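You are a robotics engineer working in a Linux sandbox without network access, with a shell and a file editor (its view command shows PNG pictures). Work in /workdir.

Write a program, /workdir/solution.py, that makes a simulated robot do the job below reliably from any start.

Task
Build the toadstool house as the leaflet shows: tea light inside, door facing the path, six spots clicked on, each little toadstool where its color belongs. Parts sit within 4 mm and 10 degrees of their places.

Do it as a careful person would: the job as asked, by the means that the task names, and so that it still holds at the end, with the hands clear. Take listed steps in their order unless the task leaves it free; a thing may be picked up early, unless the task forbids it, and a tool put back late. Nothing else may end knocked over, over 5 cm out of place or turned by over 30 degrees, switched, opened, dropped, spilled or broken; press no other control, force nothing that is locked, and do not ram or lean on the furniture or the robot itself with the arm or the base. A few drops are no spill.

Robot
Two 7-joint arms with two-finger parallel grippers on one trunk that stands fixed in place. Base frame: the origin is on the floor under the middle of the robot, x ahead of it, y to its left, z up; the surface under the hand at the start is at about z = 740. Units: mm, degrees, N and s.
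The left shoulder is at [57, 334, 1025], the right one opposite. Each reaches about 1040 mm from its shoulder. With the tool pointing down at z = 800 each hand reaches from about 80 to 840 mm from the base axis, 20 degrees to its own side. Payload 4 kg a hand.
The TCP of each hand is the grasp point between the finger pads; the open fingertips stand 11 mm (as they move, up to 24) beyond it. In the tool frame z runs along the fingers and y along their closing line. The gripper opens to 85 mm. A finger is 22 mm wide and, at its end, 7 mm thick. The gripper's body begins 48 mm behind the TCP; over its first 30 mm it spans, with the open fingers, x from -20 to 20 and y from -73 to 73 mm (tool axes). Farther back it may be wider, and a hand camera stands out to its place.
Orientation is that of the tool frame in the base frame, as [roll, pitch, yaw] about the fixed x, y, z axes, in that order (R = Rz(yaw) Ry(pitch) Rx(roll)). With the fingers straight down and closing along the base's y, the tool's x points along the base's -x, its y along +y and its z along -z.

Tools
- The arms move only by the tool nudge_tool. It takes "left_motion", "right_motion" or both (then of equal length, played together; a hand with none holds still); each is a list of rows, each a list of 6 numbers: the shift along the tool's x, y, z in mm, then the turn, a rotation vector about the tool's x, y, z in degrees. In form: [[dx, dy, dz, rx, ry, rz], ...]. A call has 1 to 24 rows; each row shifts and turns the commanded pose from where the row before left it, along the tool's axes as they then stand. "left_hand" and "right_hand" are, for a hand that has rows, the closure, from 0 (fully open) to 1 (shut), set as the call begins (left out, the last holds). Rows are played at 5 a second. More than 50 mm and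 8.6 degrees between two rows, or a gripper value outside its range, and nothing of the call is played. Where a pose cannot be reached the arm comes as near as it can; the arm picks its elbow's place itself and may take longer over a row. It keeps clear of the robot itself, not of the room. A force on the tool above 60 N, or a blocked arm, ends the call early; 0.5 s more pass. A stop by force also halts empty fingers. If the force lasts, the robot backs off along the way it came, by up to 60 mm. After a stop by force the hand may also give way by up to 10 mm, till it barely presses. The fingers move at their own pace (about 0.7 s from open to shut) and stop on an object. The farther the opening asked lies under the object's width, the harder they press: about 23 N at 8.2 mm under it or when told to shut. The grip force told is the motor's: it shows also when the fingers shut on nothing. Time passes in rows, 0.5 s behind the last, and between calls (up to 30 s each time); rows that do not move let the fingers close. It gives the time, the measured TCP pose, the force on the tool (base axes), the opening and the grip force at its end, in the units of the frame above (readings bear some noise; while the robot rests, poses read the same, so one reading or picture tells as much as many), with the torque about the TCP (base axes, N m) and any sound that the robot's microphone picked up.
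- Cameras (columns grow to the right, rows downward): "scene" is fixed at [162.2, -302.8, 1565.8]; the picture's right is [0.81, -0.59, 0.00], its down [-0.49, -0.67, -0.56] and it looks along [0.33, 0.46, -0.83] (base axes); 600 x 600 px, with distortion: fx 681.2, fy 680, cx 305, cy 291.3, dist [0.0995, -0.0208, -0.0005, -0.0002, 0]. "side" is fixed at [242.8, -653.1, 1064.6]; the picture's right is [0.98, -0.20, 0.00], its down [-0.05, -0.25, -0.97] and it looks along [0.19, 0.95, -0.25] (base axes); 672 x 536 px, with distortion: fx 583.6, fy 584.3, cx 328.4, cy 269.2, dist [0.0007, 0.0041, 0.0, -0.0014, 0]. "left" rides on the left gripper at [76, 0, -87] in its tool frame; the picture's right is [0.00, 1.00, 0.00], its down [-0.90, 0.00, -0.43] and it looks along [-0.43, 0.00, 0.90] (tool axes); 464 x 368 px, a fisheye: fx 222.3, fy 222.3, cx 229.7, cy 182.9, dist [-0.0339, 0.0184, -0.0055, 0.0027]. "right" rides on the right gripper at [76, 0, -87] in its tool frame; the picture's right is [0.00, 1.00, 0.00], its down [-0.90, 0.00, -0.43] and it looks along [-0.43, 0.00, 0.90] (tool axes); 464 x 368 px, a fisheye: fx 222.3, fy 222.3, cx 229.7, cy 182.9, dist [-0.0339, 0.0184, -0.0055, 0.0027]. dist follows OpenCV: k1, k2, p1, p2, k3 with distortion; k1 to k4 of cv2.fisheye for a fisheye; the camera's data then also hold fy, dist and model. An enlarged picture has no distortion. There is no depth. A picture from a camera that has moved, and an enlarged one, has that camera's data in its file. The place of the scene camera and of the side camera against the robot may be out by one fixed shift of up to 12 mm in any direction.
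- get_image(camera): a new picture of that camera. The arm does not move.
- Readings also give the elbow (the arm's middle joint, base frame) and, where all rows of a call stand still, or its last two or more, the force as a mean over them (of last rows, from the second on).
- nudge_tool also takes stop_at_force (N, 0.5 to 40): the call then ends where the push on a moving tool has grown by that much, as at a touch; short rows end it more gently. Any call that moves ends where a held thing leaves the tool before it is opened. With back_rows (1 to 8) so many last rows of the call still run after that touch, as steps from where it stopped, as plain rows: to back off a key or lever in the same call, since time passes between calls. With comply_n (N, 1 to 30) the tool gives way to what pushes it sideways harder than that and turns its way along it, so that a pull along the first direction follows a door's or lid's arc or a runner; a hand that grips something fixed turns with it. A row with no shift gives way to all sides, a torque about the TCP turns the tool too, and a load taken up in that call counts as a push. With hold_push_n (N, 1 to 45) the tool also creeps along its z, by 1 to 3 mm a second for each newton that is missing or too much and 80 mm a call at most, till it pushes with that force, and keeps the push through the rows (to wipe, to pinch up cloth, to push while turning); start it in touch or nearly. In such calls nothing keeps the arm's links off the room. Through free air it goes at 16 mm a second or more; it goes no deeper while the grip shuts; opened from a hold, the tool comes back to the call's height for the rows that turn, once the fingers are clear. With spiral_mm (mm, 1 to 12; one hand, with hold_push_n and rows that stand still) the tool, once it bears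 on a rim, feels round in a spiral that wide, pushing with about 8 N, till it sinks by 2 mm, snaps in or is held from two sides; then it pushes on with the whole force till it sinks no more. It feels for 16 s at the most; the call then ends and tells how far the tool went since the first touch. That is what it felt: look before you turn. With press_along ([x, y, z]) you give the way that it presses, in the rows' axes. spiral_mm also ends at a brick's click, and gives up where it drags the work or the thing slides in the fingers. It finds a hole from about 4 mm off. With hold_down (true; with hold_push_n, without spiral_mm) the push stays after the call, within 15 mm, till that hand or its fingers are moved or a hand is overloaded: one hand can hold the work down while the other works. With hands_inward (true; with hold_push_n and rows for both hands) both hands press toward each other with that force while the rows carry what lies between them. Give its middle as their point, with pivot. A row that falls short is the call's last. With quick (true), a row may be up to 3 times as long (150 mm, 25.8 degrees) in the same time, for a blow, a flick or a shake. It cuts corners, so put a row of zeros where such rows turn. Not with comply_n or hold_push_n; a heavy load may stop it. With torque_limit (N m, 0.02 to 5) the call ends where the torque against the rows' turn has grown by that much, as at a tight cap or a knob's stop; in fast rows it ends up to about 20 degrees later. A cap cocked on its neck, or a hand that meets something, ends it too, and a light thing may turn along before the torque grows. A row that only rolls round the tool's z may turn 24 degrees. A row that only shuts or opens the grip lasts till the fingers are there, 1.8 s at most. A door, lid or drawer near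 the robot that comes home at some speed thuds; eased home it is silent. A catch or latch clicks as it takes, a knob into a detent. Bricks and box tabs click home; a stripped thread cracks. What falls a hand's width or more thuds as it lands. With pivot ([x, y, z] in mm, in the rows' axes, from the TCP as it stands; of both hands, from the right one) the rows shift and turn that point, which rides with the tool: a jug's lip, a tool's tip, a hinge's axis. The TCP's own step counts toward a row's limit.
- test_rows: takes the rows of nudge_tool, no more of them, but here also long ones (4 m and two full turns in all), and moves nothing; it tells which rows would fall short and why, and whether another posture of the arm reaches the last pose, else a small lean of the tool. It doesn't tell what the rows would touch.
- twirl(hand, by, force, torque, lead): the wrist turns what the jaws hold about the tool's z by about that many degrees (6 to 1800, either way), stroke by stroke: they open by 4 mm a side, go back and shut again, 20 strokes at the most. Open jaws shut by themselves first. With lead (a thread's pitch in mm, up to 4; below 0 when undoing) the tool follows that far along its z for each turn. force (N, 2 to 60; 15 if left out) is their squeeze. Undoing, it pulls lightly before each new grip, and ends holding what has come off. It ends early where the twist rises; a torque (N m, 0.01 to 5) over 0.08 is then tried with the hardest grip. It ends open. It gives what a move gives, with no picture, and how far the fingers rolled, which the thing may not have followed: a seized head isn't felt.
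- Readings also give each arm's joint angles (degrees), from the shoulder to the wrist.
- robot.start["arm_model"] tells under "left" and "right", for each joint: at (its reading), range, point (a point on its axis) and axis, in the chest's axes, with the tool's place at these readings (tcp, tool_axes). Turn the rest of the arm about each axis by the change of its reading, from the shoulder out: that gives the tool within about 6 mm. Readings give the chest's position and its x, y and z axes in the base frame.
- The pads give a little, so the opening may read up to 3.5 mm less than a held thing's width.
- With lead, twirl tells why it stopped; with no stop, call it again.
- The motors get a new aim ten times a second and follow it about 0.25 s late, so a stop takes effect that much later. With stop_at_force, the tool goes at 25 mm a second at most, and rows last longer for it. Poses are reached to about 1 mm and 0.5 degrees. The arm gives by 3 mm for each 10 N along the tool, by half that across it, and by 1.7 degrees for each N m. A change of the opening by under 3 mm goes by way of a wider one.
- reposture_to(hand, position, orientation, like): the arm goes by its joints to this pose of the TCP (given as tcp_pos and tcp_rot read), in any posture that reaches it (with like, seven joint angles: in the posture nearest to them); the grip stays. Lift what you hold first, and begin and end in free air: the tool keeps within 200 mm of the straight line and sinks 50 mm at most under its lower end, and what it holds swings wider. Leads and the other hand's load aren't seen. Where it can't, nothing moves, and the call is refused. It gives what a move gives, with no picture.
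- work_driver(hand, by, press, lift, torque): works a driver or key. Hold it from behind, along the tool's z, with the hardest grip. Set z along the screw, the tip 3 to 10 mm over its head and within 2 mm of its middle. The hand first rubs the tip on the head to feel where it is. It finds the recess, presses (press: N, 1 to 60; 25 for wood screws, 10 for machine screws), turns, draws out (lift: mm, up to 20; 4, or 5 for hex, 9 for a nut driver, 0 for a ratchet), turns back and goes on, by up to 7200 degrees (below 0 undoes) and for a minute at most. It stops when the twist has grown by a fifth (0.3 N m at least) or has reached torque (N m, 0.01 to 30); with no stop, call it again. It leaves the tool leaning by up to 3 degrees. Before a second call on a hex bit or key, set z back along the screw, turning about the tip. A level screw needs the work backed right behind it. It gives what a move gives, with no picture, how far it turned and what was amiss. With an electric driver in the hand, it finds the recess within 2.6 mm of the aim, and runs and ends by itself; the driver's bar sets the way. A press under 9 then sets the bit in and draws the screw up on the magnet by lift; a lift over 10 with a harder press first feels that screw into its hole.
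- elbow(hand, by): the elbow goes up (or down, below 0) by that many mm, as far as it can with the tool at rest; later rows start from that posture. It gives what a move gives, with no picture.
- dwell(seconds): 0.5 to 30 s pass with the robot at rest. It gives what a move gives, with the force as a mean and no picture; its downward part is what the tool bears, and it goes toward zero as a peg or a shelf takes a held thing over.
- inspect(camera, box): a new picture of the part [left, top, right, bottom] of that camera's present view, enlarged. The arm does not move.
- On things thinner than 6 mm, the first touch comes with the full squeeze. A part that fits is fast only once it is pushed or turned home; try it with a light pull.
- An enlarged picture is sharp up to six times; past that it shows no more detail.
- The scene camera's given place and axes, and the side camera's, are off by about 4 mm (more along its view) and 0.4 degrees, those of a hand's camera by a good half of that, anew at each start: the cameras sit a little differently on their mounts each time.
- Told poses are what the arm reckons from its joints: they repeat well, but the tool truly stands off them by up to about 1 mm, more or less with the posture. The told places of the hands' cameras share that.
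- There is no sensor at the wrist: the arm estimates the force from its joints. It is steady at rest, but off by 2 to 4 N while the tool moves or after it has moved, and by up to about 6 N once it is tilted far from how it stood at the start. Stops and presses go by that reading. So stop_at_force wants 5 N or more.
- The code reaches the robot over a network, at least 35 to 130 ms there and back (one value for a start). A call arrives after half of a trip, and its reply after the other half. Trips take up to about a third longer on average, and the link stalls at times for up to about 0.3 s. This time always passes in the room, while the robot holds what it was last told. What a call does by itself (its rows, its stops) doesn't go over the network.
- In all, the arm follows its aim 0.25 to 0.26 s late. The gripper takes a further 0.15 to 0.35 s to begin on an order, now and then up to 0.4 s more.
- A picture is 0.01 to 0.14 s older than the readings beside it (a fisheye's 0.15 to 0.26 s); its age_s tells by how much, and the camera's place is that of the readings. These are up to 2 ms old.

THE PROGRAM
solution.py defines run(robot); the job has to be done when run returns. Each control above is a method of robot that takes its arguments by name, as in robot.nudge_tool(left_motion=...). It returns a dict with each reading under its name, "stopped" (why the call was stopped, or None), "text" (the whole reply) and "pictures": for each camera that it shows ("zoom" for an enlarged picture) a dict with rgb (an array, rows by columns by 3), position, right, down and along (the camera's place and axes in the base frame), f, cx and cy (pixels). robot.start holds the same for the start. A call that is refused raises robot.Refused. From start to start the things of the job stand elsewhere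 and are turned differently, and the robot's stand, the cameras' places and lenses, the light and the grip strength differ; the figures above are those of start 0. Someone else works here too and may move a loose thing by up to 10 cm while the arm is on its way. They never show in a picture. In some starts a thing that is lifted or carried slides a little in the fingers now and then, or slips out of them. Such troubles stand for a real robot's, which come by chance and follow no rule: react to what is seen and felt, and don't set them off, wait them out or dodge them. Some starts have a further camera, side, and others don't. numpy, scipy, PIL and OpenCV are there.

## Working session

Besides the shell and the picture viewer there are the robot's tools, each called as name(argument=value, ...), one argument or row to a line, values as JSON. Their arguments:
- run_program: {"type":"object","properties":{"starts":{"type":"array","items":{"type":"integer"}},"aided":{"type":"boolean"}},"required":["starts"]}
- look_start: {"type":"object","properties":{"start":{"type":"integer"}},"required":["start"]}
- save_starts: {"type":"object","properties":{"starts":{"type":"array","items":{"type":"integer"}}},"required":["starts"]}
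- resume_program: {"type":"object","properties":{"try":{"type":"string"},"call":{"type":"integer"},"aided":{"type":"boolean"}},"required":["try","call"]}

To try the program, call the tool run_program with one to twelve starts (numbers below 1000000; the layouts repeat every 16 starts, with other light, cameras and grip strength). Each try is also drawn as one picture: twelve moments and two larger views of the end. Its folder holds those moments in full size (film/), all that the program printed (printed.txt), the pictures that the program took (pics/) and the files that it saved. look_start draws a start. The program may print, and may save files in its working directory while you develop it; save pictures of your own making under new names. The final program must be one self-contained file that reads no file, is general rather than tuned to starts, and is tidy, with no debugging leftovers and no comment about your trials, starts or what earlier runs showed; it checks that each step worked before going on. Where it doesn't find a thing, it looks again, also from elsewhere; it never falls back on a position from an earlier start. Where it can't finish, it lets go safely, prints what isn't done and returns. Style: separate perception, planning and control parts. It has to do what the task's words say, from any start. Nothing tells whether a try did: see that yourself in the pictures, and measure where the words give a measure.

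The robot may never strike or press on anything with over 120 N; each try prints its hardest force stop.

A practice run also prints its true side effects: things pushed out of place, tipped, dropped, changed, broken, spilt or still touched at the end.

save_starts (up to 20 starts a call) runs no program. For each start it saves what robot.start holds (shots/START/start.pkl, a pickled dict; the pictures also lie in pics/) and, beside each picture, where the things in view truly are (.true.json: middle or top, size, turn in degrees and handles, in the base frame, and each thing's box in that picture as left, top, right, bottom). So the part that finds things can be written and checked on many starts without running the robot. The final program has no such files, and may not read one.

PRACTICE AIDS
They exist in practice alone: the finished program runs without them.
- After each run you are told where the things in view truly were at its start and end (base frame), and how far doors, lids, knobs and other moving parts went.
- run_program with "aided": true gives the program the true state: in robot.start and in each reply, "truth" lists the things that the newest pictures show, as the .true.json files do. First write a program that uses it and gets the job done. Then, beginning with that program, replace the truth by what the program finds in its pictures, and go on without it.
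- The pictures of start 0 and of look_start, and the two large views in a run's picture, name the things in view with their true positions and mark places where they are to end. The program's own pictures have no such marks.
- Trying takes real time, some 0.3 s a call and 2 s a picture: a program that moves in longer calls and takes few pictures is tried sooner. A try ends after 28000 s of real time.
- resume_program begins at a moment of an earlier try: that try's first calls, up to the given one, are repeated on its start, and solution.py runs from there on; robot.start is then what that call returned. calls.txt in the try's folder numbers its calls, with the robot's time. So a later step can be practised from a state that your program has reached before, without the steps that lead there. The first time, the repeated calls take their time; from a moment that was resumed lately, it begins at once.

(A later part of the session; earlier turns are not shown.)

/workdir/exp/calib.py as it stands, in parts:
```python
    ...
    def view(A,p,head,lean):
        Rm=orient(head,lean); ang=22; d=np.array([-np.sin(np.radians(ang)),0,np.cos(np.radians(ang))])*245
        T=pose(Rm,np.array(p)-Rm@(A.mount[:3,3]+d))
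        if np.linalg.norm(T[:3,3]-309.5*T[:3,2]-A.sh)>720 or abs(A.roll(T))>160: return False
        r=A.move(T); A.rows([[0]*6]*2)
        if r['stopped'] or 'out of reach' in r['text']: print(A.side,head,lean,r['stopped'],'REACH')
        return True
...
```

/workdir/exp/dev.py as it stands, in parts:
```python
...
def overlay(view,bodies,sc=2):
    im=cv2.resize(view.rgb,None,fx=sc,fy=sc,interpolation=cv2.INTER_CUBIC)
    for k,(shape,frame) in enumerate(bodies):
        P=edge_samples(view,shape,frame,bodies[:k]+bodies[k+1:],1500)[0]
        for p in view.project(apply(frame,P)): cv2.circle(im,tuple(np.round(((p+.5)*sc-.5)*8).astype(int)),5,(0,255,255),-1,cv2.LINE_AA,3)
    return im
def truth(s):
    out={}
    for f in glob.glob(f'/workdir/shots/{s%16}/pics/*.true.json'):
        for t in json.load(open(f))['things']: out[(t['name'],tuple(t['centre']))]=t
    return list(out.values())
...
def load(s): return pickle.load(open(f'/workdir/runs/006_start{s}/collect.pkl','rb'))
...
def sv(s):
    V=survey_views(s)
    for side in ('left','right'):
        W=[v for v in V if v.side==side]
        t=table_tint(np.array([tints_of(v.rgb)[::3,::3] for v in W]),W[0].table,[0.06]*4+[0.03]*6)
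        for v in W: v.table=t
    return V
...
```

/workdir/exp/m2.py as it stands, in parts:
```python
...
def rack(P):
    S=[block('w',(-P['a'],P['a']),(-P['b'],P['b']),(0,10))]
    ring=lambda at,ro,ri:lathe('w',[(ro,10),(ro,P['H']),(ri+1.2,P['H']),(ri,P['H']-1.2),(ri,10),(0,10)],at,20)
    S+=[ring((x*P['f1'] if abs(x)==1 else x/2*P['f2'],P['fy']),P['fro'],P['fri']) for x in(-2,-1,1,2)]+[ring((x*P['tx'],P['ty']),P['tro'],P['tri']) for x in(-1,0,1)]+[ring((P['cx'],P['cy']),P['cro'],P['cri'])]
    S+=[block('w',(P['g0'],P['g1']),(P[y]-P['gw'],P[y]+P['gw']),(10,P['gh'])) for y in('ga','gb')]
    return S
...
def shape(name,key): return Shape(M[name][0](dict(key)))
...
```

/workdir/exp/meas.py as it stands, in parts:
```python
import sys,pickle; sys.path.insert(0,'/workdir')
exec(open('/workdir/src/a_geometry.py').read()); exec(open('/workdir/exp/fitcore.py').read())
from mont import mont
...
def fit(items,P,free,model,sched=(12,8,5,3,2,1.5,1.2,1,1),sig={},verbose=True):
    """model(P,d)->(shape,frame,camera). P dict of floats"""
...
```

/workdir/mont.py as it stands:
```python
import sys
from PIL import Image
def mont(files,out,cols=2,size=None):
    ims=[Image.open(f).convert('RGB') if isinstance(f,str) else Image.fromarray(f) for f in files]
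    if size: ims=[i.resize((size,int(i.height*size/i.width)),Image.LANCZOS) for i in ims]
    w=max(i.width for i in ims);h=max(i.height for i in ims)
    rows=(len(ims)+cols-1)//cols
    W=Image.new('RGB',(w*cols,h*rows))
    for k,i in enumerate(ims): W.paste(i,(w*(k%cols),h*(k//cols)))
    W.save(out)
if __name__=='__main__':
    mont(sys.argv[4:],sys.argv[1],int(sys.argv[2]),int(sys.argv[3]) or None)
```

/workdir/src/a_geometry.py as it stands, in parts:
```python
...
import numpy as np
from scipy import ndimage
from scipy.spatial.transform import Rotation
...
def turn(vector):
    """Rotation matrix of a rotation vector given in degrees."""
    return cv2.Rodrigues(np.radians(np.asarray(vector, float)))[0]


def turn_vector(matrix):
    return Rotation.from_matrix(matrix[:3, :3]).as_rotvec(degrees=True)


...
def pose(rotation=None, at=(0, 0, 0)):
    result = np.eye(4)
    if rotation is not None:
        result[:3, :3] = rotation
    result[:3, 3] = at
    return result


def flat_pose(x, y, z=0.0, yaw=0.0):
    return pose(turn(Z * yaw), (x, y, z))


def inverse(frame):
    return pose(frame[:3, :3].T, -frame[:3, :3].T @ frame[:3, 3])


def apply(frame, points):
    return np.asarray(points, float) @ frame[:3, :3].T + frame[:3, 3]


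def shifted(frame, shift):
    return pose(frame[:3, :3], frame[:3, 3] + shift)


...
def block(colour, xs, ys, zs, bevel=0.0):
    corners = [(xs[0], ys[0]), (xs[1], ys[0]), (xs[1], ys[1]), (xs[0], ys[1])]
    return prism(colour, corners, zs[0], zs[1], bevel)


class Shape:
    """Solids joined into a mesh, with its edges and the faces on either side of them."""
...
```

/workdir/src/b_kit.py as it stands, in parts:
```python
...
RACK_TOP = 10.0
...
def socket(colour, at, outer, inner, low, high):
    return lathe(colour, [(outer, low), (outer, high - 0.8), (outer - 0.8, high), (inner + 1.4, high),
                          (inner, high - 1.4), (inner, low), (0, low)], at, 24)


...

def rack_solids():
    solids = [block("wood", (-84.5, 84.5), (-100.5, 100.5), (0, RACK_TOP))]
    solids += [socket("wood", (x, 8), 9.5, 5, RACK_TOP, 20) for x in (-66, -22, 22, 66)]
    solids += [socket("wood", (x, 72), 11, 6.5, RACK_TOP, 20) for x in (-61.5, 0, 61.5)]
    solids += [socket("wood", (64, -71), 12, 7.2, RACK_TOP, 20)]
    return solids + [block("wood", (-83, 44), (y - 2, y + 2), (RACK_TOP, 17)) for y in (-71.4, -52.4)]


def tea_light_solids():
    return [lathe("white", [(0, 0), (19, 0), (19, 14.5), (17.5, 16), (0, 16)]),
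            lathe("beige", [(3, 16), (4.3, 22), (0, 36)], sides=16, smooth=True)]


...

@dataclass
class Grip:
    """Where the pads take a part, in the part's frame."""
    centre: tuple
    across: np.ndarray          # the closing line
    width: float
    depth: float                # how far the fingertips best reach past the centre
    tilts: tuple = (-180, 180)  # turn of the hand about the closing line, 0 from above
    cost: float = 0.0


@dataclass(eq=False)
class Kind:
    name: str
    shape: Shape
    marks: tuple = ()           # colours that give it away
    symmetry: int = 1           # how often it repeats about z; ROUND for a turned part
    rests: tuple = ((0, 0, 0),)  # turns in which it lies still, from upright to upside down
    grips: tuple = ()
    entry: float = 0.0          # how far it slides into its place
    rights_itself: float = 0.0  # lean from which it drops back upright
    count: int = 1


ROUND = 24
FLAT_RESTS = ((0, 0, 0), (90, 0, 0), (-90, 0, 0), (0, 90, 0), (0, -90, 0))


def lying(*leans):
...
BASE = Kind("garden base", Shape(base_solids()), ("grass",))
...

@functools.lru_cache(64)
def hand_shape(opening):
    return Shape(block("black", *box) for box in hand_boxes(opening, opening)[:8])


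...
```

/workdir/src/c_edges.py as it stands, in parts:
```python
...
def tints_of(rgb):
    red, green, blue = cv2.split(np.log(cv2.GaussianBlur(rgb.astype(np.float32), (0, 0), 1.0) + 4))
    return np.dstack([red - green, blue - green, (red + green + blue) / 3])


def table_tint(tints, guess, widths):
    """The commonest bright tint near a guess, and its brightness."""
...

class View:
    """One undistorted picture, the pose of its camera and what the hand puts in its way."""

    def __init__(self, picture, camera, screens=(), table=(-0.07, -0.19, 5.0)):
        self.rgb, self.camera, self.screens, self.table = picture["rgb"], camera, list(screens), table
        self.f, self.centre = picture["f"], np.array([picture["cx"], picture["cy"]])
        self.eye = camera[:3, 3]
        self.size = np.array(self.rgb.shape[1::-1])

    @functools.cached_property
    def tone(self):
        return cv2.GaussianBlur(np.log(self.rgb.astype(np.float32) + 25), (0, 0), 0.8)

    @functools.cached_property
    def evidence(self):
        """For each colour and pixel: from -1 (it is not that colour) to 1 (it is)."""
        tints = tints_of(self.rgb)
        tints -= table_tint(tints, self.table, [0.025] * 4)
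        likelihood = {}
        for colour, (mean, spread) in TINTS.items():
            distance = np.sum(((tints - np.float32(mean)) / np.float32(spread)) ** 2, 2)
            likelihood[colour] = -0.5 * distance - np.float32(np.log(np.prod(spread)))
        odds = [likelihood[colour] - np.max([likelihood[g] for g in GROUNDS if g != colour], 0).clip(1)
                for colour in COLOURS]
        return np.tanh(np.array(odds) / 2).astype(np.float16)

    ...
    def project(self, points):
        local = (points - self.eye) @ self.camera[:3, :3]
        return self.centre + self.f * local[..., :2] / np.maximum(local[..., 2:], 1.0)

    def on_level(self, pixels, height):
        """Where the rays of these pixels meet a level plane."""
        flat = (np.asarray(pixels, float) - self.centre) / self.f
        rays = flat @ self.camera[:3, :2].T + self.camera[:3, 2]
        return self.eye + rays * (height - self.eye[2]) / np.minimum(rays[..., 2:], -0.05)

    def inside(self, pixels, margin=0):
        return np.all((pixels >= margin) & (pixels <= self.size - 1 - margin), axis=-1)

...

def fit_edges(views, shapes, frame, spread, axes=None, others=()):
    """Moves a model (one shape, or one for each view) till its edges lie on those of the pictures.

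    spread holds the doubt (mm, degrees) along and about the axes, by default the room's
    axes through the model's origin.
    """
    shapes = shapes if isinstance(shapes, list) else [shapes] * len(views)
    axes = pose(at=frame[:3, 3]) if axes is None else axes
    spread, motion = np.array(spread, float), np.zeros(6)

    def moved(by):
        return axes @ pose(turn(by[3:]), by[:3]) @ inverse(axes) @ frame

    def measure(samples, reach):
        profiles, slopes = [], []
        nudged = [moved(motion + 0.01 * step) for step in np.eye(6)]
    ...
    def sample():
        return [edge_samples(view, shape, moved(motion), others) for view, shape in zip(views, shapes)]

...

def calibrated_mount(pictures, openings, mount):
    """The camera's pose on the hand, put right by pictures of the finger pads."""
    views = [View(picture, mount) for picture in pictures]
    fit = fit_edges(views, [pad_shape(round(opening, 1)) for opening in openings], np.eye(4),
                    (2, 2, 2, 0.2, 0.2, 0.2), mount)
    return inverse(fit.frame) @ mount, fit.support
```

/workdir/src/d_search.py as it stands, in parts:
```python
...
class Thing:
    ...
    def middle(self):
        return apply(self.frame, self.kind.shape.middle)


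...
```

run_program(
  starts=[0,2,5,10,12,16],
  aided=true,
)

```text
start 0: the program ran to its end; ended at 89 s after 59 calls; force stops 0; side effects: none; picture: runs/007_start0/film.png
truly, at the start (base frame, mm): garden base middle [480.0, 150.0, 751.0], turned -90.0 degrees; battery tea light middle [461.0, 310.0, 758.0], turned -100.0 degrees; house wall middle [354.0, 361.0, 771.0], turned -166.0 degrees; door panel middle [441.0, -52.0, 776.0], turned -86.0 degrees; window panel middle [651.0, -41.0, 757.0], turned -60.0 degrees; window panel middle [303.0, 41.0, 757.0], turned 139.0 degrees; toadstool roof middle [606.0, 385.0, 768.0], turned 9.0 degrees; chimney middle [358.0, -165.0, 761.0], turned 1.0 degrees; little toadstool middle [353.0, -66.0, 763.0], turned 25.0 degrees; little toadstool middle [656.0, 100.0, 760.0], turned 149.0 degrees; little toadstool middle [621.0, 7.0, 758.0], turned 101.0 degrees; picket fence middle [513.0, -73.0, 772.0], turned -86.0 degrees; picket fence middle [519.0, -161.0, 772.0], turned -86.0 degrees; roof spot middle [293.0, -63.0, 746.0], turned 32.0 degrees; roof spot middle [316.0, 147.0, 746.0], turned -88.0 degrees; roof spot middle [287.0, -106.0, 746.0], turned -59.0 degrees
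truly, at the end (base frame, mm): garden base middle [480.0, 150.0, 751.0], turned -90.0 degrees; battery tea light middle [461.0, 310.0, 758.0], turned -100.0 degrees; house wall middle [354.0, 361.0, 771.0], turned -166.0 degrees; door panel middle [441.0, -52.0, 776.0], turned -86.0 degrees; window panel middle [651.0, -41.0, 757.0], turned -60.0 degrees; window panel middle [303.0, 41.0, 757.0], turned 139.0 degrees; toadstool roof middle [606.0, 385.0, 768.0], turned 9.0 degrees; chimney middle [358.0, -165.0, 761.0], turned 1.0 degrees; little toadstool middle [353.0, -66.0, 763.0], turned 25.0 degrees; little toadstool middle [656.0, 100.0, 760.0], turned 149.0 degrees; little toadstool middle [621.0, 7.0, 758.0], turned 101.0 degrees; picket fence middle [513.0, -73.0, 772.0], turned -86.0 degrees; picket fence middle [519.0, -161.0, 772.0], turned -86.0 degrees; roof spot middle [293.0, -63.0, 746.0], turned 32.0 degrees; roof spot middle [316.0, 147.0, 746.0], turned -88.0 degrees; roof spot middle [287.0, -106.0, 746.0], turned -59.0 degrees

start 2: the program ran to its end; ended at 90 s after 58 calls; force stops 0; side effects: none; picture: runs/007_start2/film.png
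truly, at the start (base frame, mm): garden base middle [558.0, 106.0, 751.0], turned 89.0 degrees; battery tea light middle [442.0, 406.0, 758.0], turned 44.0 degrees; house wall middle [429.0, 311.0, 771.0], turned -4.0 degrees; door panel middle [435.0, -61.0, 776.0], turned -91.0 degrees; window panel middle [465.0, -252.0, 757.0], turned 102.0 degrees; window panel middle [664.0, -115.0, 757.0], turned 22.0 degrees; toadstool roof middle [611.0, 346.0, 768.0], turned -52.0 degrees; chimney middle [385.0, 114.0, 761.0], turned -46.0 degrees; little toadstool middle [344.0, -167.0, 763.0], turned 96.0 degrees; little toadstool middle [299.0, -53.0, 760.0], turned -12.0 degrees; little toadstool middle [291.0, -179.0, 758.0], turned -42.0 degrees; picket fence middle [505.0, -88.0, 772.0], turned -91.0 degrees; picket fence middle [503.0, -176.0, 772.0], turned -91.0 degrees; roof spot middle [354.0, -243.0, 746.0], turned -2.0 degrees; roof spot middle [356.0, 171.0, 746.0], turned 124.0 degrees; roof spot middle [429.0, -272.0, 746.0], turned -63.0 degrees
truly, at the end (base frame, mm): garden base middle [558.0, 106.0, 751.0], turned 89.0 degrees; battery tea light middle [442.0, 406.0, 758.0], turned 44.0 degrees; house wall middle [429.0, 311.0, 771.0], turned -4.0 degrees; door panel middle [435.0, -61.0, 776.0], turned -91.0 degrees; window panel middle [465.0, -252.0, 757.0], turned 102.0 degrees; window panel middle [664.0, -115.0, 757.0], turned 22.0 degrees; toadstool roof middle [611.0, 346.0, 768.0], turned -52.0 degrees; chimney middle [385.0, 114.0, 761.0], turned -46.0 degrees; little toadstool middle [344.0, -167.0, 763.0], turned 96.0 degrees; little toadstool middle [299.0, -53.0, 760.0], turned -12.0 degrees; little toadstool middle [291.0, -179.0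, 758.0], turned -42.0 degrees; picket fence middle [505.0, -88.0, 772.0], turned -91.0 degrees; picket fence middle [503.0, -176.0, 772.0], turned -91.0 degrees; roof spot middle [354.0, -243.0, 746.0], turned -2.0 degrees; roof spot middle [356.0, 171.0, 746.0], turned 124.0 degrees; roof spot middle [429.0, -272.0, 746.0], turned -63.0 degrees

start 5: the program ran to its end; ended at 93 s after 61 calls; force stops 0; side effects: none; picture: runs/007_start5/film.png
truly, at the start (base frame, mm): garden base middle [589.0, 109.0, 751.0], turned 81.0 degrees; battery tea light middle [372.0, 74.0, 758.0], turned 147.0 degrees; house wall middle [331.0, 284.0, 771.0], turned -117.0 degrees; door panel middle [465.0, -71.0, 776.0], turned -90.0 degrees; window panel middle [393.0, -166.0, 752.0], turned 87.0 degrees; window panel middle [290.0, -40.0, 757.0], turned -38.0 degrees; toadstool roof middle [553.0, 342.0, 768.0], turned -65.0 degrees; chimney middle [380.0, -282.0, 761.0], turned 159.0 degrees; little toadstool middle [582.0, -96.0, 773.0], turned 0.0 degrees; little toadstool middle [412.0, 179.0, 760.0], turned 42.0 degrees; little toadstool middle [426.0, -21.0, 758.0], turned -8.0 degrees; picket fence middle [535.0, -96.0, 772.0], turned -90.0 degrees; picket fence middle [535.0, -184.0, 772.0], turned -90.0 degrees; roof spot middle [341.0, -121.0, 746.0], turned -94.0 degrees; roof spot middle [647.0, -269.0, 746.0], turned 25.0 degrees; roof spot middle [396.0, -272.0, 746.0], turned -77.0 degrees
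truly, at the end (base frame, mm): garden base middle [589.0, 109.0, 751.0], turned 81.0 degrees; battery tea light middle [372.0, 74.0, 758.0], turned 147.0 degrees; house wall middle [331.0, 284.0, 771.0], turned -117.0 degrees; door panel middle [465.0, -71.0, 776.0], turned -90.0 degrees; window panel middle [393.0, -166.0, 752.0], turned 87.0 degrees; window panel middle [290.0, -40.0, 757.0], turned -38.0 degrees; toadstool roof middle [553.0, 342.0, 768.0], turned -65.0 degrees; chimney middle [380.0, -282.0, 761.0], turned 159.0 degrees; little toadstool middle [582.0, -96.0, 773.0], turned 0.0 degrees; little toadstool middle [412.0, 179.0, 760.0], turned 42.0 degrees; little toadstool middle [426.0, -21.0, 758.0], turned -8.0 degrees; picket fence middle [535.0, -96.0, 772.0], turned -90.0 degrees; picket fence middle [535.0, -184.0, 772.0], turned -90.0 degrees; roof spot middle [341.0, -121.0, 746.0], turned -94.0 degrees; roof spot middle [647.0, -269.0, 746.0], turned 25.0 degrees; roof spot middle [396.0, -272.0, 746.0], turned -77.0 degrees

start 10: the program ran to its end; ended at 90 s after 58 calls; force stops 0; side effects: none; picture: runs/007_start10/film.png
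truly, at the start (base frame, mm): garden base middle [496.0, 104.0, 751.0], turned -90.0 degrees; battery tea light middle [426.0, 334.0, 758.0], turned 123.0 degrees; house wall middle [523.0, 322.0, 771.0], turned -8.0 degrees; door panel middle [479.0, -74.0, 776.0], turned -81.0 degrees; window panel middle [646.0, 91.0, 757.0], turned 166.0 degrees; window panel middle [690.0, -218.0, 746.0], turned 98.0 degrees; toadstool roof middle [679.0, 335.0, 768.0], turned -132.0 degrees; chimney middle [733.0, 15.0, 761.0], turned 52.0 degrees; little toadstool middle [399.0, -166.0, 763.0], turned -170.0 degrees; little toadstool middle [656.0, -75.0, 758.0], turned -16.0 degrees; little toadstool middle [342.0, 5.0, 758.0], turned -152.0 degrees; picket fence middle [553.0, -88.0, 772.0], turned -81.0 degrees; picket fence middle [567.0, -175.0, 772.0], turned -81.0 degrees; roof spot middle [526.0, -265.0, 746.0], turned -67.0 degrees; roof spot middle [344.0, 184.0, 746.0], turned -179.0 degrees; roof spot middle [386.0, -115.0, 746.0], turned -149.0 degrees
truly, at the end (base frame, mm): garden base middle [496.0, 104.0, 751.0], turned -90.0 degrees; battery tea light middle [426.0, 334.0, 758.0], turned 123.0 degrees; house wall middle [523.0, 322.0, 771.0], turned -8.0 degrees; door panel middle [479.0, -74.0, 776.0], turned -81.0 degrees; window panel middle [646.0, 91.0, 757.0], turned 166.0 degrees; window panel middle [690.0, -218.0, 746.0], turned 98.0 degrees; toadstool roof middle [679.0, 335.0, 768.0], turned -132.0 degrees; chimney middle [733.0, 15.0, 761.0], turned 52.0 degrees; little toadstool middle [399.0, -166.0, 763.0], turned -170.0 degrees; little toadstool middle [656.0, -75.0, 758.0], turned -16.0 degrees; little toadstool middle [342.0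, 5.0, 758.0], turned -152.0 degrees; picket fence middle [553.0, -88.0, 772.0], turned -81.0 degrees; picket fence middle [567.0, -175.0, 772.0], turned -81.0 degrees; roof spot middle [526.0, -265.0, 746.0], turned -67.0 degrees; roof spot middle [344.0, 184.0, 746.0], turned -179.0 degrees; roof spot middle [386.0, -115.0, 746.0], turned -149.0 degrees

start 12: the program ran to its end; ended at 90 s after 58 calls; force stops 0; side effects: none; picture: runs/007_start12/film.png
truly, at the start (base frame, mm): garden base middle [530.0, 150.0, 751.0], turned -90.0 degrees; battery tea light middle [456.0, 384.0, 758.0], turned 7.0 degrees; house wall middle [365.0, 53.0, 771.0], turned -168.0 degrees; door panel middle [515.0, -21.0, 776.0], turned -90.0 degrees; window panel middle [671.0, 218.0, 757.0], turned 150.0 degrees; window panel middle [335.0, 184.0, 757.0], turned -108.0 degrees; toadstool roof middle [672.0, 401.0, 768.0], turned 8.0 degrees; chimney middle [763.0, -200.0, 761.0], turned 170.0 degrees; little toadstool middle [459.0, -20.0, 763.0], turned 147.0 degrees; little toadstool middle [725.0, -82.0, 760.0], turned -33.0 degrees; little toadstool middle [357.0, -87.0, 758.0], turned -46.0 degrees; picket fence middle [585.0, -46.0, 772.0], turned -90.0 degrees; picket fence middle [585.0, -134.0, 772.0], turned -90.0 degrees; roof spot middle [378.0, 269.0, 746.0], turned 171.0 degrees; roof spot middle [407.0, 312.0, 746.0], turned 83.0 degrees; roof spot middle [404.0, -22.0, 746.0], turned 47.0 degrees
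truly, at the end (base frame, mm): garden base middle [530.0, 150.0, 751.0], turned -90.0 degrees; battery tea light middle [456.0, 384.0, 758.0], turned 7.0 degrees; house wall middle [365.0, 53.0, 771.0], turned -168.0 degrees; door panel middle [515.0, -21.0, 776.0], turned -90.0 degrees; window panel middle [671.0, 218.0, 757.0], turned 150.0 degrees; window panel middle [335.0, 184.0, 757.0], turned -108.0 degrees; toadstool roof middle [672.0, 401.0, 768.0], turned 8.0 degrees; chimney middle [763.0, -200.0, 761.0], turned 170.0 degrees; little toadstool middle [459.0, -20.0, 763.0], turned 147.0 degrees; little toadstool middle [725.0, -82.0, 760.0], turned -33.0 degrees; little toadstool middle [357.0, -87.0, 758.0], turned -46.0 degrees; picket fence middle [585.0, -46.0, 772.0], turned -90.0 degrees; picket fence middle [585.0, -134.0, 772.0], turned -90.0 degrees; roof spot middle [378.0, 269.0, 746.0], turned 171.0 degrees; roof spot middle [407.0, 312.0, 746.0], turned 83.0 degrees; roof spot middle [404.0, -22.0, 746.0], turned 47.0 degrees

start 16: the program ran to its end; ended at 89 s after 59 calls; force stops 0; side effects: none; picture: runs/007_start16/film.png
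truly, at the start (base frame, mm): garden base middle [480.0, 150.0, 751.0], turned -90.0 degrees; battery tea light middle [461.0, 310.0, 758.0], turned -100.0 degrees; house wall middle [354.0, 361.0, 771.0], turned -166.0 degrees; door panel middle [441.0, -52.0, 776.0], turned -86.0 degrees; window panel middle [651.0, -41.0, 757.0], turned -60.0 degrees; window panel middle [303.0, 41.0, 757.0], turned 139.0 degrees; toadstool roof middle [606.0, 385.0, 768.0], turned 9.0 degrees; chimney middle [358.0, -165.0, 761.0], turned 1.0 degrees; little toadstool middle [353.0, -66.0, 763.0], turned 25.0 degrees; little toadstool middle [656.0, 100.0, 760.0], turned 149.0 degrees; little toadstool middle [621.0, 7.0, 758.0], turned 101.0 degrees; picket fence middle [513.0, -73.0, 772.0], turned -86.0 degrees; picket fence middle [519.0, -161.0, 772.0], turned -86.0 degrees; roof spot middle [293.0, -63.0, 746.0], turned 32.0 degrees; roof spot middle [316.0, 147.0, 746.0], turned -88.0 degrees; roof spot middle [287.0, -106.0, 746.0], turned -59.0 degrees
truly, at the end (base frame, mm): garden base middle [480.0, 150.0, 751.0], turned -90.0 degrees; battery tea light middle [461.0, 310.0, 758.0], turned -100.0 degrees; house wall middle [354.0, 361.0, 771.0], turned -166.0 degrees; door panel middle [441.0, -52.0, 776.0], turned -86.0 degrees; window panel middle [651.0, -41.0, 757.0], turned -60.0 degrees; window panel middle [303.0, 41.0, 757.0], turned 139.0 degrees; toadstool roof middle [606.0, 385.0, 768.0], turned 9.0 degrees; chimney middle [358.0, -165.0, 761.0], turned 1.0 degrees; little toadstool middle [353.0, -66.0, 763.0], turned 25.0 degrees; little toadstool middle [656.0, 100.0, 760.0], turned 149.0 degrees; little toadstool middle [621.0, 7.0, 758.0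], turned 101.0 degrees; picket fence middle [513.0, -73.0, 772.0], turned -86.0 degrees; picket fence middle [519.0, -161.0, 772.0], turned -86.0 degrees; roof spot middle [293.0, -63.0, 746.0], turned 32.0 degrees; roof spot middle [316.0, 147.0, 746.0], turned -88.0 degrees; roof spot middle [287.0, -106.0, 746.0], turned -59.0 degrees
```

```bash
cd /workdir; cat > exp/calfit.py <<'E'
exec(open('/workdir/exp/dev.py').read())
def corr(c): return pose(turn(c[3:]),c[:3])
res={}
for s in (0,2,5,10,12,16):
    D=pickle.load(open(f'runs/007_start{s}/collect.pkl','rb'))
    for side in ('left','right'):
        P=[d for d in D if d['name']=='pads' and d['side']==side]; m0=P[0]['mount']
        mp,sup=calibrated_mount([d['pic'] for d in P],[d['width'] for d in P],m0)
        c=inverse(m0)@mp; cp=np.r_[c[:3,3],turn_vector(c)]
        Bs=[d for d in D if d['name']=='base' and d['side']==side]; b=Bs[0]['base']
        F0=flat_pose(b[0],b[1],740,b[2])
        # per view camera->base
        rel=[]
        for d in Bs:
            v=View(d['pic'],d['T']@mp,[(hand_shape(85),d['T'])])
            f=fit_edges([v],BASE.shape,F0,(1.5,1.5,1.5,.2,.2,.5)); f=fit_edges([v],BASE.shape,f.frame,(1,1,1,.3,.3,.3))
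            rel.append(inverse(v.camera)@f.frame); d['view']=v
        x=np.r_[cp,0,0,0,0]
        def model(x,d): return d['T']@m0@corr(x[:6]), flat_pose(b[0]+x[6],b[1]+x[7],740+x[9],b[2]+x[8])
        pts=np.array([(a,c,12.) for a in (-90,0,90) for c in (-70,0,70)])
        def resid(x):
            r=[]
            for d,R in zip(Bs,rel):
                C,F=model(x,d); e=apply(inverse(C)@F,pts)-apply(R,pts); r.append(e.ravel()/3)
            return np.r_[np.concatenate(r)/0.4,x[:6]/[2,2,3,.25,.25,.25],x[9]/0.3]
        from scipy.optimize import least_squares
        x=least_squares(resid,x).x; r=resid(x)[:-7].reshape(len(Bs),-1,3).mean(1)*1.2
        res[s,side]=(x[:6],m0,P)
        print(s,side,len(Bs),'pad',cp,'%.2f'%sup,'base',x[:6],x[6:],'rms',np.sqrt((r**2).mean(0)))
        tcp=apply(inverse(m0@corr(x[:6])),[0,0,25]); print('      pad-calib error at tip (tool)',apply(mp,tcp)-[0,0,25])
pickle.dump(res,open('/tmp/cal.pkl','wb'))
E
python3 exp/calfit.py
```

```text
0 left 6 pad [-1.12  1.09  0.18 -0.12  0.04  0.04] 0.58 base [-0.99  0.63 -1.57 -0.14  0.01  0.07] [ 0.05  0.17  0.18 -0.09] rms [0.08 0.19 0.06]
      pad-calib error at tip (tool) [-1.13 -0.06  1.42]
0 right 7 pad [ 1.25  2.27  2.49 -0.13  0.02 -0.08] 0.55 base [ 0.6   2.44  3.25 -0.25  0.07 -0.  ] [0.08 0.04 0.12 0.11] rms [0.24 0.21 0.29]
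      pad-calib error at tip (tool) [ 0.7   0.54 -0.47]
2 left 6 pad [ 1.51  0.08  5.73 -0.04  0.13 -0.01] 0.67 base [ 0.98  0.08  6.05 -0.04  0.13  0.04] [-0.04  0.37 -0.33  0.12] rms [0.28 0.14 0.2 ]
      pad-calib error at tip (tool) [ 0.15  0.53 -0.28]
2 right 7 pad [ 0.93  2.72  3.33 -0.13  0.17  0.24] 0.72 base [ 0.94  2.38  1.67 -0.21  0.24  0.11] [ 0.21  0.63 -0.27 -0.01] rms [0.25 0.19 0.27]
      pad-calib error at tip (tool) [-0.85 -0.21  1.46]
5 left 7 pad [-0.3   4.62  2.82 -0.09 -0.04  0.11] 0.37 base [-0.6   0.81  8.78 -0.07 -0.01 -0.06] [-0.03  0.15 -0.71 -0.01] rms [0.15 0.17 0.17]
      pad-calib error at tip (tool) [-0.89  0.18 -7.04]
5 right 7 pad [ 1.13  0.34  0.87 -0.02  0.07  0.24] 0.66 base [ 0.94  0.29 -1.7   0.09  0.08  0.1 ] [ 0.14 -0.44 -0.29 -0.16] rms [0.19 0.25 0.18]
      pad-calib error at tip (tool) [-1.37  0.14  2.15]
10 left 6 pad [ 0.59  1.49  0.6   0.11 -0.08  0.06] 0.72 base [-0.26  1.33  0.91  0.08 -0.02  0.04] [ 0.33  0.07 -0.11  0.05] rms [0.14 0.17 0.2 ]
      pad-calib error at tip (tool) [ 0.03  0.68 -0.32]
10 right 7 pad [ 0.52  0.13  0.77 -0.1  -0.05  0.12] 0.67 base [ 0.31 -0.26 -1.02 -0.12 -0.04 -0.01] [ 0.69 -0.21 -0.22 -0.07] rms [0.19 0.11 0.23]
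      pad-calib error at tip (tool) [-1.09  0.14  1.48]
12 left 6 pad [-2.2  -2.25  1.17  0.02 -0.01  0.06] 0.64 base [-2.08 -2.46 -1.48 -0.   -0.04  0.06] [-1.24 -0.17 -0.01  0.03] rms [0.11 0.06 0.17]
      pad-calib error at tip (tool) [-1.3  -0.04  2.33]
12 right 7 pad [-1.75 -0.17 -0.25 -0.03 -0.    0.04] 0.69 base [-1.69 -0.75 -2.83  0.01 -0.01  0.04] [-0.77  0.37  0.07 -0.03] rms [0.13 0.14 0.17]
      pad-calib error at tip (tool) [-1.7  -0.04  2.02]
16 left 6 pad [-1.11 -0.18 -0.99 -0.05 -0.    0.02] 0.57 base [-1.14 -0.64 -3.26 -0.04 -0.02  0.02] [-0.16 -0.2  -0.17 -0.  ] rms [0.1  0.13 0.12]
      pad-calib error at tip (tool) [-1.41  0.07  1.84]
16 right 7 pad [ 0.08 -2.75  0.91 -0.    0.02 -0.11] 0.72 base [ 0.29 -3.04 -1.68  0.09  0.03 -0.08] [-0.39 -1.06 -0.34 -0.1 ] rms [0.5  0.19 0.29]
      pad-calib error at tip (tool) [-1.57 -0.23  2.08]
```

```bash
cd /workdir
cp /tmp/cal.pkl exp/cal.pkl
sed -e 's#x\[9\]/0.3#x[9]/10#' -e '/pickle.dump/d' -e '/pad-calib/d' exp/calfit.py > /tmp/c2.py; python3 /tmp/c2.py | sed 's/pad.*base//' 
cat >> exp/dev.py <<'E'
def corr(c): return pose(turn(c[3:]),c[:3])
CAL=pickle.load(open('/workdir/exp/cal.pkl','rb'))
def survey_views(s):
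    D=load(s); V=[]
    for d in D:
        if d['name']=='survey':
            m=d['mount']@corr(CAL[s,d['side']][0]) if (s,d['side']) in CAL else d['mount']
            v=View(d['pic'],d['T']@m,[(hand_shape(85),d['T'])]); v.side=d['side']; v.hand=d['T']; V.append(v)
    return V
E
cat > /tmp/t.py <<'E'
exec(open('/workdir/exp/dev.py').read())
import io,contextlib
ims=[]; S=[]
for s in (0,5,10):
    V=[v for v in sv(s) if v.side=='right']; T=truth(s)
    fs=[t for t in T if 'fence' in t['name']]; c=np.mean([t['centre'] for t in fs],0); F=flat_pose(c[0],c[1],740,fs[0]['yaw'])@flat_pose(0,-8)
    f=fit_edges(V,RACK.shape,F,(1,1,.1,.05,.05,.5)); f=fit_edges(V,RACK.shape,f.frame,(1,1,2,.05,.05,.5)); print(s,f.frame[:3,3]-F[:3,3],f.support)
    f=fit_edges(V,RACK.shape,F,(1,1,.05,.05,.05,.5))
    # each solid alone
    row=[]
    for i,so in enumerate(RACK.shape.solids):
        oth=[(Shape([o for o in RACK.shape.solids if o is not so]),f.frame)]
        g=fit_edges(V,Shape([so]),f.frame,(.7,.7,1 if i==0 else .05,.01,.01,.01),others=oth); row.append(np.r_[(inverse(f.frame)@g.frame)[:3,3],g.support])
    S.append(row)
    ims.append(overlay(V[4],[(RACK.shape,f.frame)])[150:900,50:800])
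print(np.hstack(S))
mont(ims,'/tmp/m.png',3,640)
E
python3 /tmp/t.py
```

```text
0 left 6  [-1.01  0.33 -1.1  -0.13  0.01  0.07] [ 0.13  0.15  0.18 -0.67] rms [0.07 0.15 0.1 ]
0 right 7  [ 0.61  2.62  2.91 -0.25  0.07  0.  ] [ 0.03 -0.03  0.12  0.51] rms [0.21 0.22 0.29]
2 left 6  [ 1.    0.5   5.39 -0.05  0.14  0.04] [-0.14  0.4  -0.33  0.93] rms [0.27 0.17 0.17]
2 right 7  [ 0.94  2.37  1.7  -0.21  0.24  0.11] [ 0.21  0.64 -0.27 -0.05] rms [0.25 0.18 0.27]
5 left 7  [-0.6   0.8   8.81 -0.07 -0.01 -0.06] [-0.02  0.15 -0.71 -0.04] rms [0.15 0.17 0.18]
5 right 7  [ 0.92  0.04 -1.24  0.09  0.08  0.1 ] [ 0.22 -0.36 -0.29 -0.7 ] rms [0.2  0.17 0.21]
10 left 6  [-0.24  1.51  0.64  0.08 -0.02  0.04] [ 0.29  0.09 -0.11  0.39] rms [0.13 0.18 0.18]
10 right 7  [ 0.3  -0.37 -0.82 -0.12 -0.04 -0.01] [ 0.72 -0.18 -0.22 -0.31] rms [0.18 0.1  0.24]
12 left 6  [-2.07 -2.35 -1.66 -0.01 -0.04  0.06] [-1.27 -0.17 -0.01  0.26] rms [0.13 0.08 0.15]
12 right 7  [-1.69 -0.8  -2.73  0.01 -0.01  0.04] [-0.75  0.39  0.07 -0.15] rms [0.14 0.12 0.18]
16 left 6  [-1.14 -0.65 -3.25 -0.04 -0.02  0.02] [-0.16 -0.2  -0.17 -0.02] rms [0.1  0.13 0.12]
16 right 7  [ 0.28 -3.21 -1.38  0.1   0.03 -0.08] [-0.34 -1.   -0.34 -0.46] rms [0.48 0.19 0.29]
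0 [-0.82  0.63 -0.35] 0.7346658459293486
5 [-1.37  0.32 -0.2 ] 0.7807725
10 [-1.35  0.   -1.03] 0.75386107
[[ 0.01 -0.93 -0.7   0.74  0.2  -0.41 -0.61  0.81  0.21 -0.41 -0.63  0.76]
 [ 0.25  0.38 -0.    0.7   0.42  0.13 -0.    0.52  0.64  0.28 -0.    0.76]
 [ 0.01  0.37 -0.    0.77  0.45  0.42 -0.    0.69  0.21  0.5   0.    0.72]
 [ 0.36  0.27 -0.    0.7   0.54  0.4  -0.    0.75  0.38  0.68 -0.    0.7 ]
 [-0.62 -0.07  0.    0.51  0.35  0.56 -0.    0.7   0.14  0.87 -0.    0.73]
 [ 1.15 -0.71  0.    0.74  1.54  0.67  0.    0.7   1.65 -0.99 -0.    0.82]
 [ 0.34 -0.53  0.    0.84  0.46 -0.83  0.    0.84  0.   -0.38  0.    0.81]
 [-0.72 -0.18  0.    0.59 -0.56 -0.79  0.    0.82 -1.29 -0.36  0.    0.8 ]
 [-0.67 -0.01  0.    0.63 -0.85 -0.55  0.    0.73 -0.95  0.02  0.    0.73]
 [ 0.06 -0.08 -0.    0.77  0.08  0.02 -0.01  0.9   0.23  0.39 -0.02  0.88]
 [ 0.06  0.07 -0.    0.79  0.09  0.33 -0.    0.81  0.23  0.4  -0.02  0.84]]
```

View /tmp/m.png

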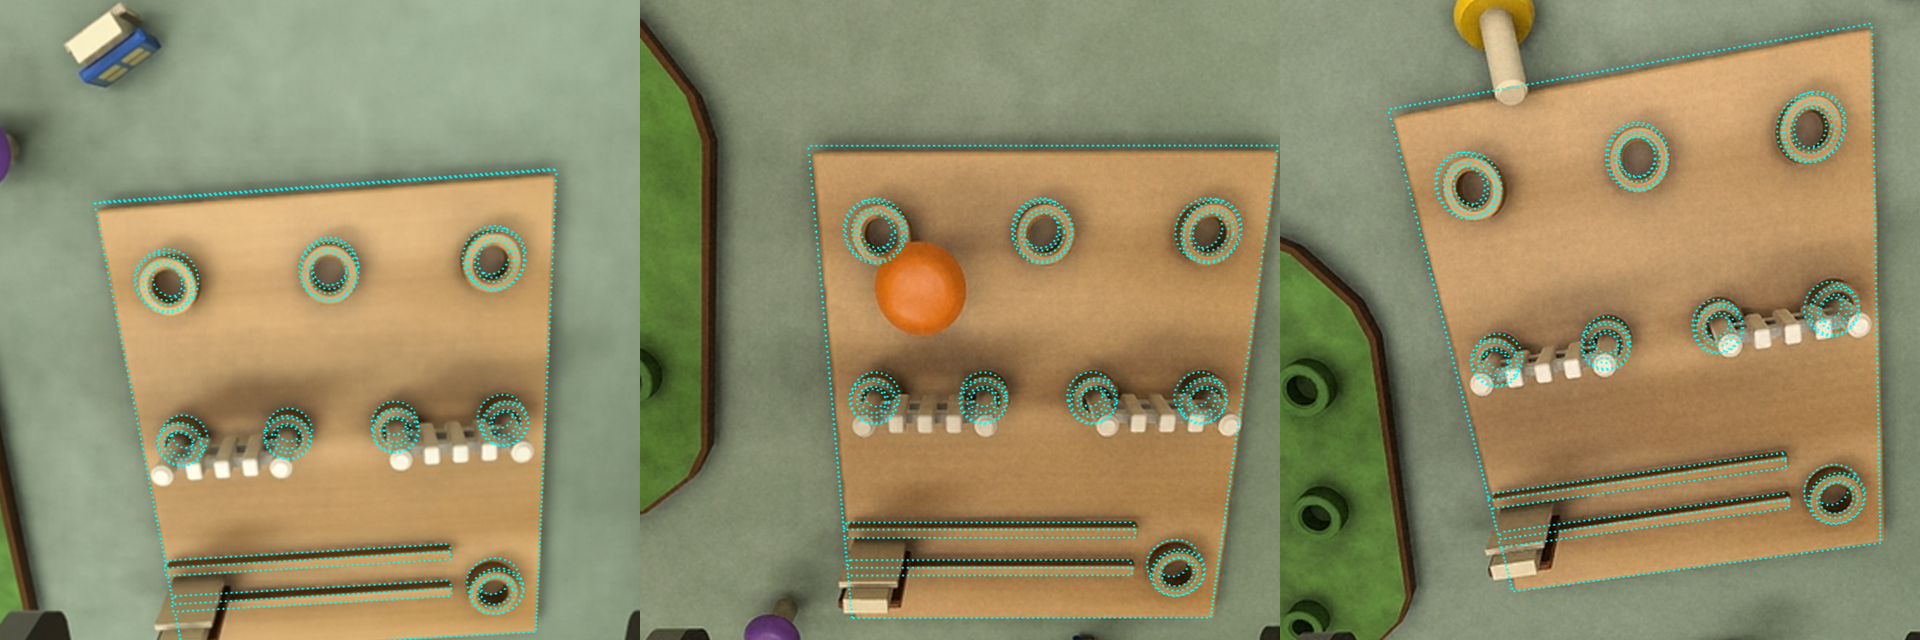

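```bash
cd /workdir; cat > /tmp/t.py <<'E'
exec(open('/workdir/exp/meas.py').read())
exec(open('/workdir/src/b_kit.py').read())
import json,glob
CAL=pickle.load(open('/workdir/exp/cal.pkl','rb'))
items=[];P={}
for s in (0,5,10):
    T={}
    for f in glob.glob(f'/workdir/shots/{s}/pics/*.true.json'):
        for t in json.load(open(f))['things']: T[(t['name'],tuple(t['centre']))]=t
    fs=[t for t in T.values() if 'fence' in t['name']]; c=np.mean([t['centre'] for t in fs],0); F=flat_pose(c[0],c[1],740,fs[0]['yaw'])@flat_pose(0,-8)
    P[f'_x{s}'],P[f'_y{s}'],P[f'_a{s}']=F[0,3]-.7,F[1,3],fs[0]['yaw']
    DD=[d for d in pickle.load(open(f'runs/006_start{s}/collect.pkl','rb')) if d['name']=='survey']
    for d in DD:
        if np.linalg.norm(np.array(d['target'][:2])-c[:2])<230:
            d['s']=s; d['cam']=d['T']@d['mount']@corr(CAL[s,d['side']][0]); items.append(d)
P.update(x0=-84.,x1=84.,y0=-100.,y1=99.,fy=8.,fo=9.5,fi=5.,rx=60.,ry=71.5,ro=11.,ri=6.5,cx=63.,cy=-71.,co=12.,ci=7.2,g0=-83.,g1=44.,ga=-71.4,gb=-52.4,gw=2.,gh=17.,h=20.)
cache={}
def model(P,d):
    key=tuple(v for k,v in P.items() if k[0]!='_')
    if key not in cache:
        p=type('P',(),P)
        so=[block("wood",(p.x0,p.x1),(p.y0,p.y1),(0,10))]+[socket("wood",(x,p.fy),p.fo,p.fi,10,p.h) for x in (-66,-22,22,66)]+[socket("wood",(x,p.ry),p.ro,p.ri,10,p.h) for x in (-p.rx,0,p.rx)]+[socket("wood",(p.cx,p.cy),p.co,p.ci,10,p.h)]+[block("wood",(p.g0,p.g1),(y-p.gw,y+p.gw),(10,p.gh)) for y in (p.ga,p.gb)]
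        cache[key]=Shape(so)
    s=d['s']; return cache[key],flat_pose(P[f'_x{s}'],P[f'_y{s}'],740,P[f'_a{s}']),d['cam']
free=[k for k in P if k!='fy']
P=fit(items,P,free,model,sched=(2.5,2,1.5,1.2,1,1))
E
python3 /tmp/t.py
```

```text
rms 0.51 inl 0.63 x0=-84.89 x1=84.15 y0=-101.21 y1=97.87 fo=9.51 fi=4.85 rx=59.99 ry=70.76 ro=10.77 ri=5.99 cx=62.38 cy=-71.62 co=11.65 ci=6.76 g0=-82.99 g1=43.09 ga=-71.94 gb=-52.87 gw=2.15 gh=16.05 h=20.48
```

```bash
cd /workdir; python3 - <<'E'
p='/workdir/src/b_kit.py'
s=open(p).read()
s=s[:s.index('\n\n@functools.lru_cache(64)\ndef pad_shape')]
old=s[s.index('def rack_solids():'):s.index('def tea_light_solids')]
s=s.replace(old,'''def rack_solids():
    solids = [block("wood", (-84.4, 84.4), (-99.4, 99.4), (0, RACK_TOP))]
    solids += [socket("wood", (x, 9.7), 9.5, 4.8, RACK_TOP, 20.2) for x in (-66, -22, 22, 66)]
    solids += [socket("wood", (x, 72.4), 10.8, 6, RACK_TOP, 20.2) for x in (-60, 0, 60)]
    solids += [socket("wood", (62.6, -70), 11.7, 6.8, RACK_TOP, 20.2)]
    return solids + [block("wood", (-82.6, 43.4), (y - 2.1, y + 2.1), (RACK_TOP, 16)) for y in (-70.3, -51.2)]


''')
open(p,'w').write(s)

p='/workdir/src/a_geometry.py'
s=open(p).read()
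s=s.replace('from scipy import ndimage','from scipy import ndimage, optimize')
s=s.replace('''def inverse(frame):''','''def small_motion(by):
    """The pose of three shifts and three turns."""
    return pose(turn(by[3:]), by[:3])


def inverse(frame):''')
open(p,'w').write(s)

p='/workdir/src/c_edges.py'
s=open(p).read()
old=s[s.index('class View:'):s.index('    @functools.cached_property\n    def tone')]
s=s.replace(old,'''@dataclass
class Lens:
    """What is known of a hand's camera: its pose on the hand and how it renders the table."""
    mount: np.ndarray
    table: tuple = (-0.07, -0.19, 5.0)

    def learn_table(self, views):
        tints = np.array([tints_of(view.rgb)[::3, ::3] for view in views])
        self.table = table_tint(tints, self.table, [0.06] * 4 + [0.03] * 6)


class View:
    """One undistorted picture, the pose of the hand that took it and what is in its way."""

    def __init__(self, picture, lens, hand, screens=()):
        self.rgb, self.lens, self.hand, self.screens = picture["rgb"], lens, hand, list(screens)
        self.f, self.centre = picture["f"], np.array([picture["cx"], picture["cy"]])
        self.size = np.array(self.rgb.shape[1::-1])

    @property
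    def camera(self):
        return self.hand @ self.lens.mount

    @property
    def eye(self):
        return self.camera[:3, 3]

''')
s=s.replace('table_tint(tints, self.table, [0.025] * 4)','table_tint(tints, self.lens.table, [0.025] * 4)')
s=s.replace('''        local = (points - self.eye) @ self.camera[:3, :3]
''','''        camera = self.camera
        local = (points - camera[:3, 3]) @ camera[:3, :3]
''')
old=s[s.index('    def on_level'):s.index('    def inside')]
s=s.replace(old,'')
s=s.replace('pose(turn(by[3:]), by[:3])','small_motion(by)')
s=s.replace('''def fit_edges(views, shapes, frame,''','''def fit_edges(views, shape, frame,''')
s=s.replace('Moves a model (one shape, or one for each view) till','Moves a model till')
s=s.replace('''    shapes = shapes if isinstance(shapes, list) else [shapes] * len(views)\n''','')
s=s.replace('for view, shape in zip(views, shapes)]','for view in views]')
s=s[:s.index('def calibrated_mount')]+'''def calibrate(lens, views, shape, frame):
    """Corrects the camera's pose on the hand so that views of one thing from all sides agree.

    Returns the thing's pose and by how many mm the views still disagree.
    """
    told, first = lens.mount, frame
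    marks = np.array([(x, y, shape.middle[2]) for x in (-80, 0, 80) for y in (-80, 0, 80)])
    prior = np.array([2, 2, 4, 0.2, 0.2, 0.2, 9, 9, 1.5, 0.03, 0.03, 5])

    def poses(by):
        return told @ small_motion(by[:6]), first @ small_motion(by[6:])

    def errors(by):
        mount, place = poses(by)
        misses = [apply(inverse(view.hand @ mount) @ place, marks) - seen for view, seen in zip(views, sightings)]
        return np.r_[np.ravel(misses) / 0.7, by / prior]

    def fitted(view, along):
        axes = pose(view.camera[:3, :3], frame[:3, 3])
        return fit_edges([view], shape, shifted(frame, along * axes[:3, 2]), (doubt, doubt, doubt, 0.25, 0.25, 0.7), axes)

    solution = np.zeros(12)
    for doubt, depths in ((2.5, (-8, -4, 0, 4, 8)), (1.5, (-3, 0, 3)), (0.8, (0,))):
        fits = [max((fitted(view, depth) for depth in depths), key=lambda fit: fit.support) for view in views]
        sightings = [apply(inverse(view.camera) @ fit.frame, marks) for view, fit in zip(views, fits)]
        solution = optimize.least_squares(errors, solution, loss="soft_l1").x
        lens.mount, frame = poses(solution)
    return frame, 0.7 * np.sqrt(np.mean(errors(solution)[:-12] ** 2))
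'''
open(p,'w').write(s)

p='/workdir/exp/dev.py'
s=open(p).read()
s=s[:s.index('def survey_views')]+s[s.index('PAL='):s.index('def corr')]+'''def corr(c): return pose(turn(c[3:]),c[:3])
CAL=pickle.load(open('/workdir/exp/cal.pkl','rb'))
def sv(s):
    D=[d for d in load(s) if d['name']=='survey']; V=[]
    for side in ('left','right'):
        E=[d for d in D if d['side']==side]; lens=Lens(E[0]['mount']@corr(CAL[s,side][0]) if (s,side) in CAL else E[0]['mount'])
        W=[View(d['pic'],lens,d['T'],[(hand_shape(85),d['T'])]) for d in E]; lens.learn_table(W); V+=W
    return V
'''
open(p,'w').write(s)
E
cat > /tmp/t.py <<'E'
exec(open('/workdir/exp/dev.py').read())
rng=np.random.default_rng(1)
for s in (0,2,5,10,12,16):
    D=pickle.load(open(f'runs/007_start{s}/collect.pkl','rb'))
    for side in ('left','right'):
        Bs=[d for d in D if d['name']=='base' and d['side']==side]; b=Bs[0]['base']; m0=Bs[0]['mount']
        lens=Lens(m0); V=[View(d['pic'],lens,d['T'],[(hand_shape(85),d['T'])]) for d in Bs]
        e=rng.normal(size=3)*[3,3,1]
        t=time.time(); F,rms=calibrate(lens,V,BASE.shape,flat_pose(b[0]+e[0],b[1]+e[1],740,b[2]+e[2]))
        c=inverse(m0@corr(CAL[s,side][0]))@lens.mount
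        print(s,side,c[:3,3],turn_vector(c),F[:3,3]-[b[0],b[1],740],'rms %.2f %.1fs'%(rms,time.time()-t))
E
python3 /tmp/t.py
```

```text
0 left [-0.02 -0.15  0.35] [ 0.02 -0.    0.01] [ 0.11  0.16 -0.54] rms 0.12 3.0s
0 right [-0.09  0.15 -0.31] [-0.01  0.02  0.  ] [ 0.04 -0.03  0.5 ] rms 0.23 3.8s
2 left [ 0.21  0.28 -0.4 ] [-0.   -0.04 -0.03] [-0.11  0.39  0.64] rms 0.22 3.3s
2 right [ 0.39  0.14 -0.  ] [ 0.04 -0.08 -0.05] [ 0.23  0.63 -0.02] rms 0.24 3.9s
5 left [ 0.14 -0.16  0.33] [ 0.   -0.02 -0.06] [ 0.03  0.13 -0.19] rms 0.16 3.6s
5 right [ 0.07 -0.09  0.38] [ 0.03 -0.02  0.  ] [ 0.2  -0.39 -0.61] rms 0.20 3.6s
10 left [-0.12  0.14 -0.23] [-0.01  0.03  0.02] [0.28 0.1  0.38] rms 0.17 3.1s
10 right [ 0.18 -0.22  0.19] [-0.02 -0.03 -0.1 ] [ 0.72 -0.19 -0.35] rms 0.18 3.8s
12 left [-0.2  -0.   -0.12] [-0.01  0.04  0.03] [-1.27 -0.18  0.16] rms 0.14 3.1s
12 right [-0.13 -0.06  0.03] [-0.    0.03 -0.02] [-0.75  0.38 -0.11] rms 0.15 3.8s
16 left [-0.11  0.09 -0.13] [0.   0.02 0.02] [-0.18 -0.19  0.12] rms 0.12 3.2s
16 right [ 0.13 -0.28  0.21] [-0.03 -0.03 -0.12] [-0.38 -0.97 -0.37] rms 0.33 3.7s
```

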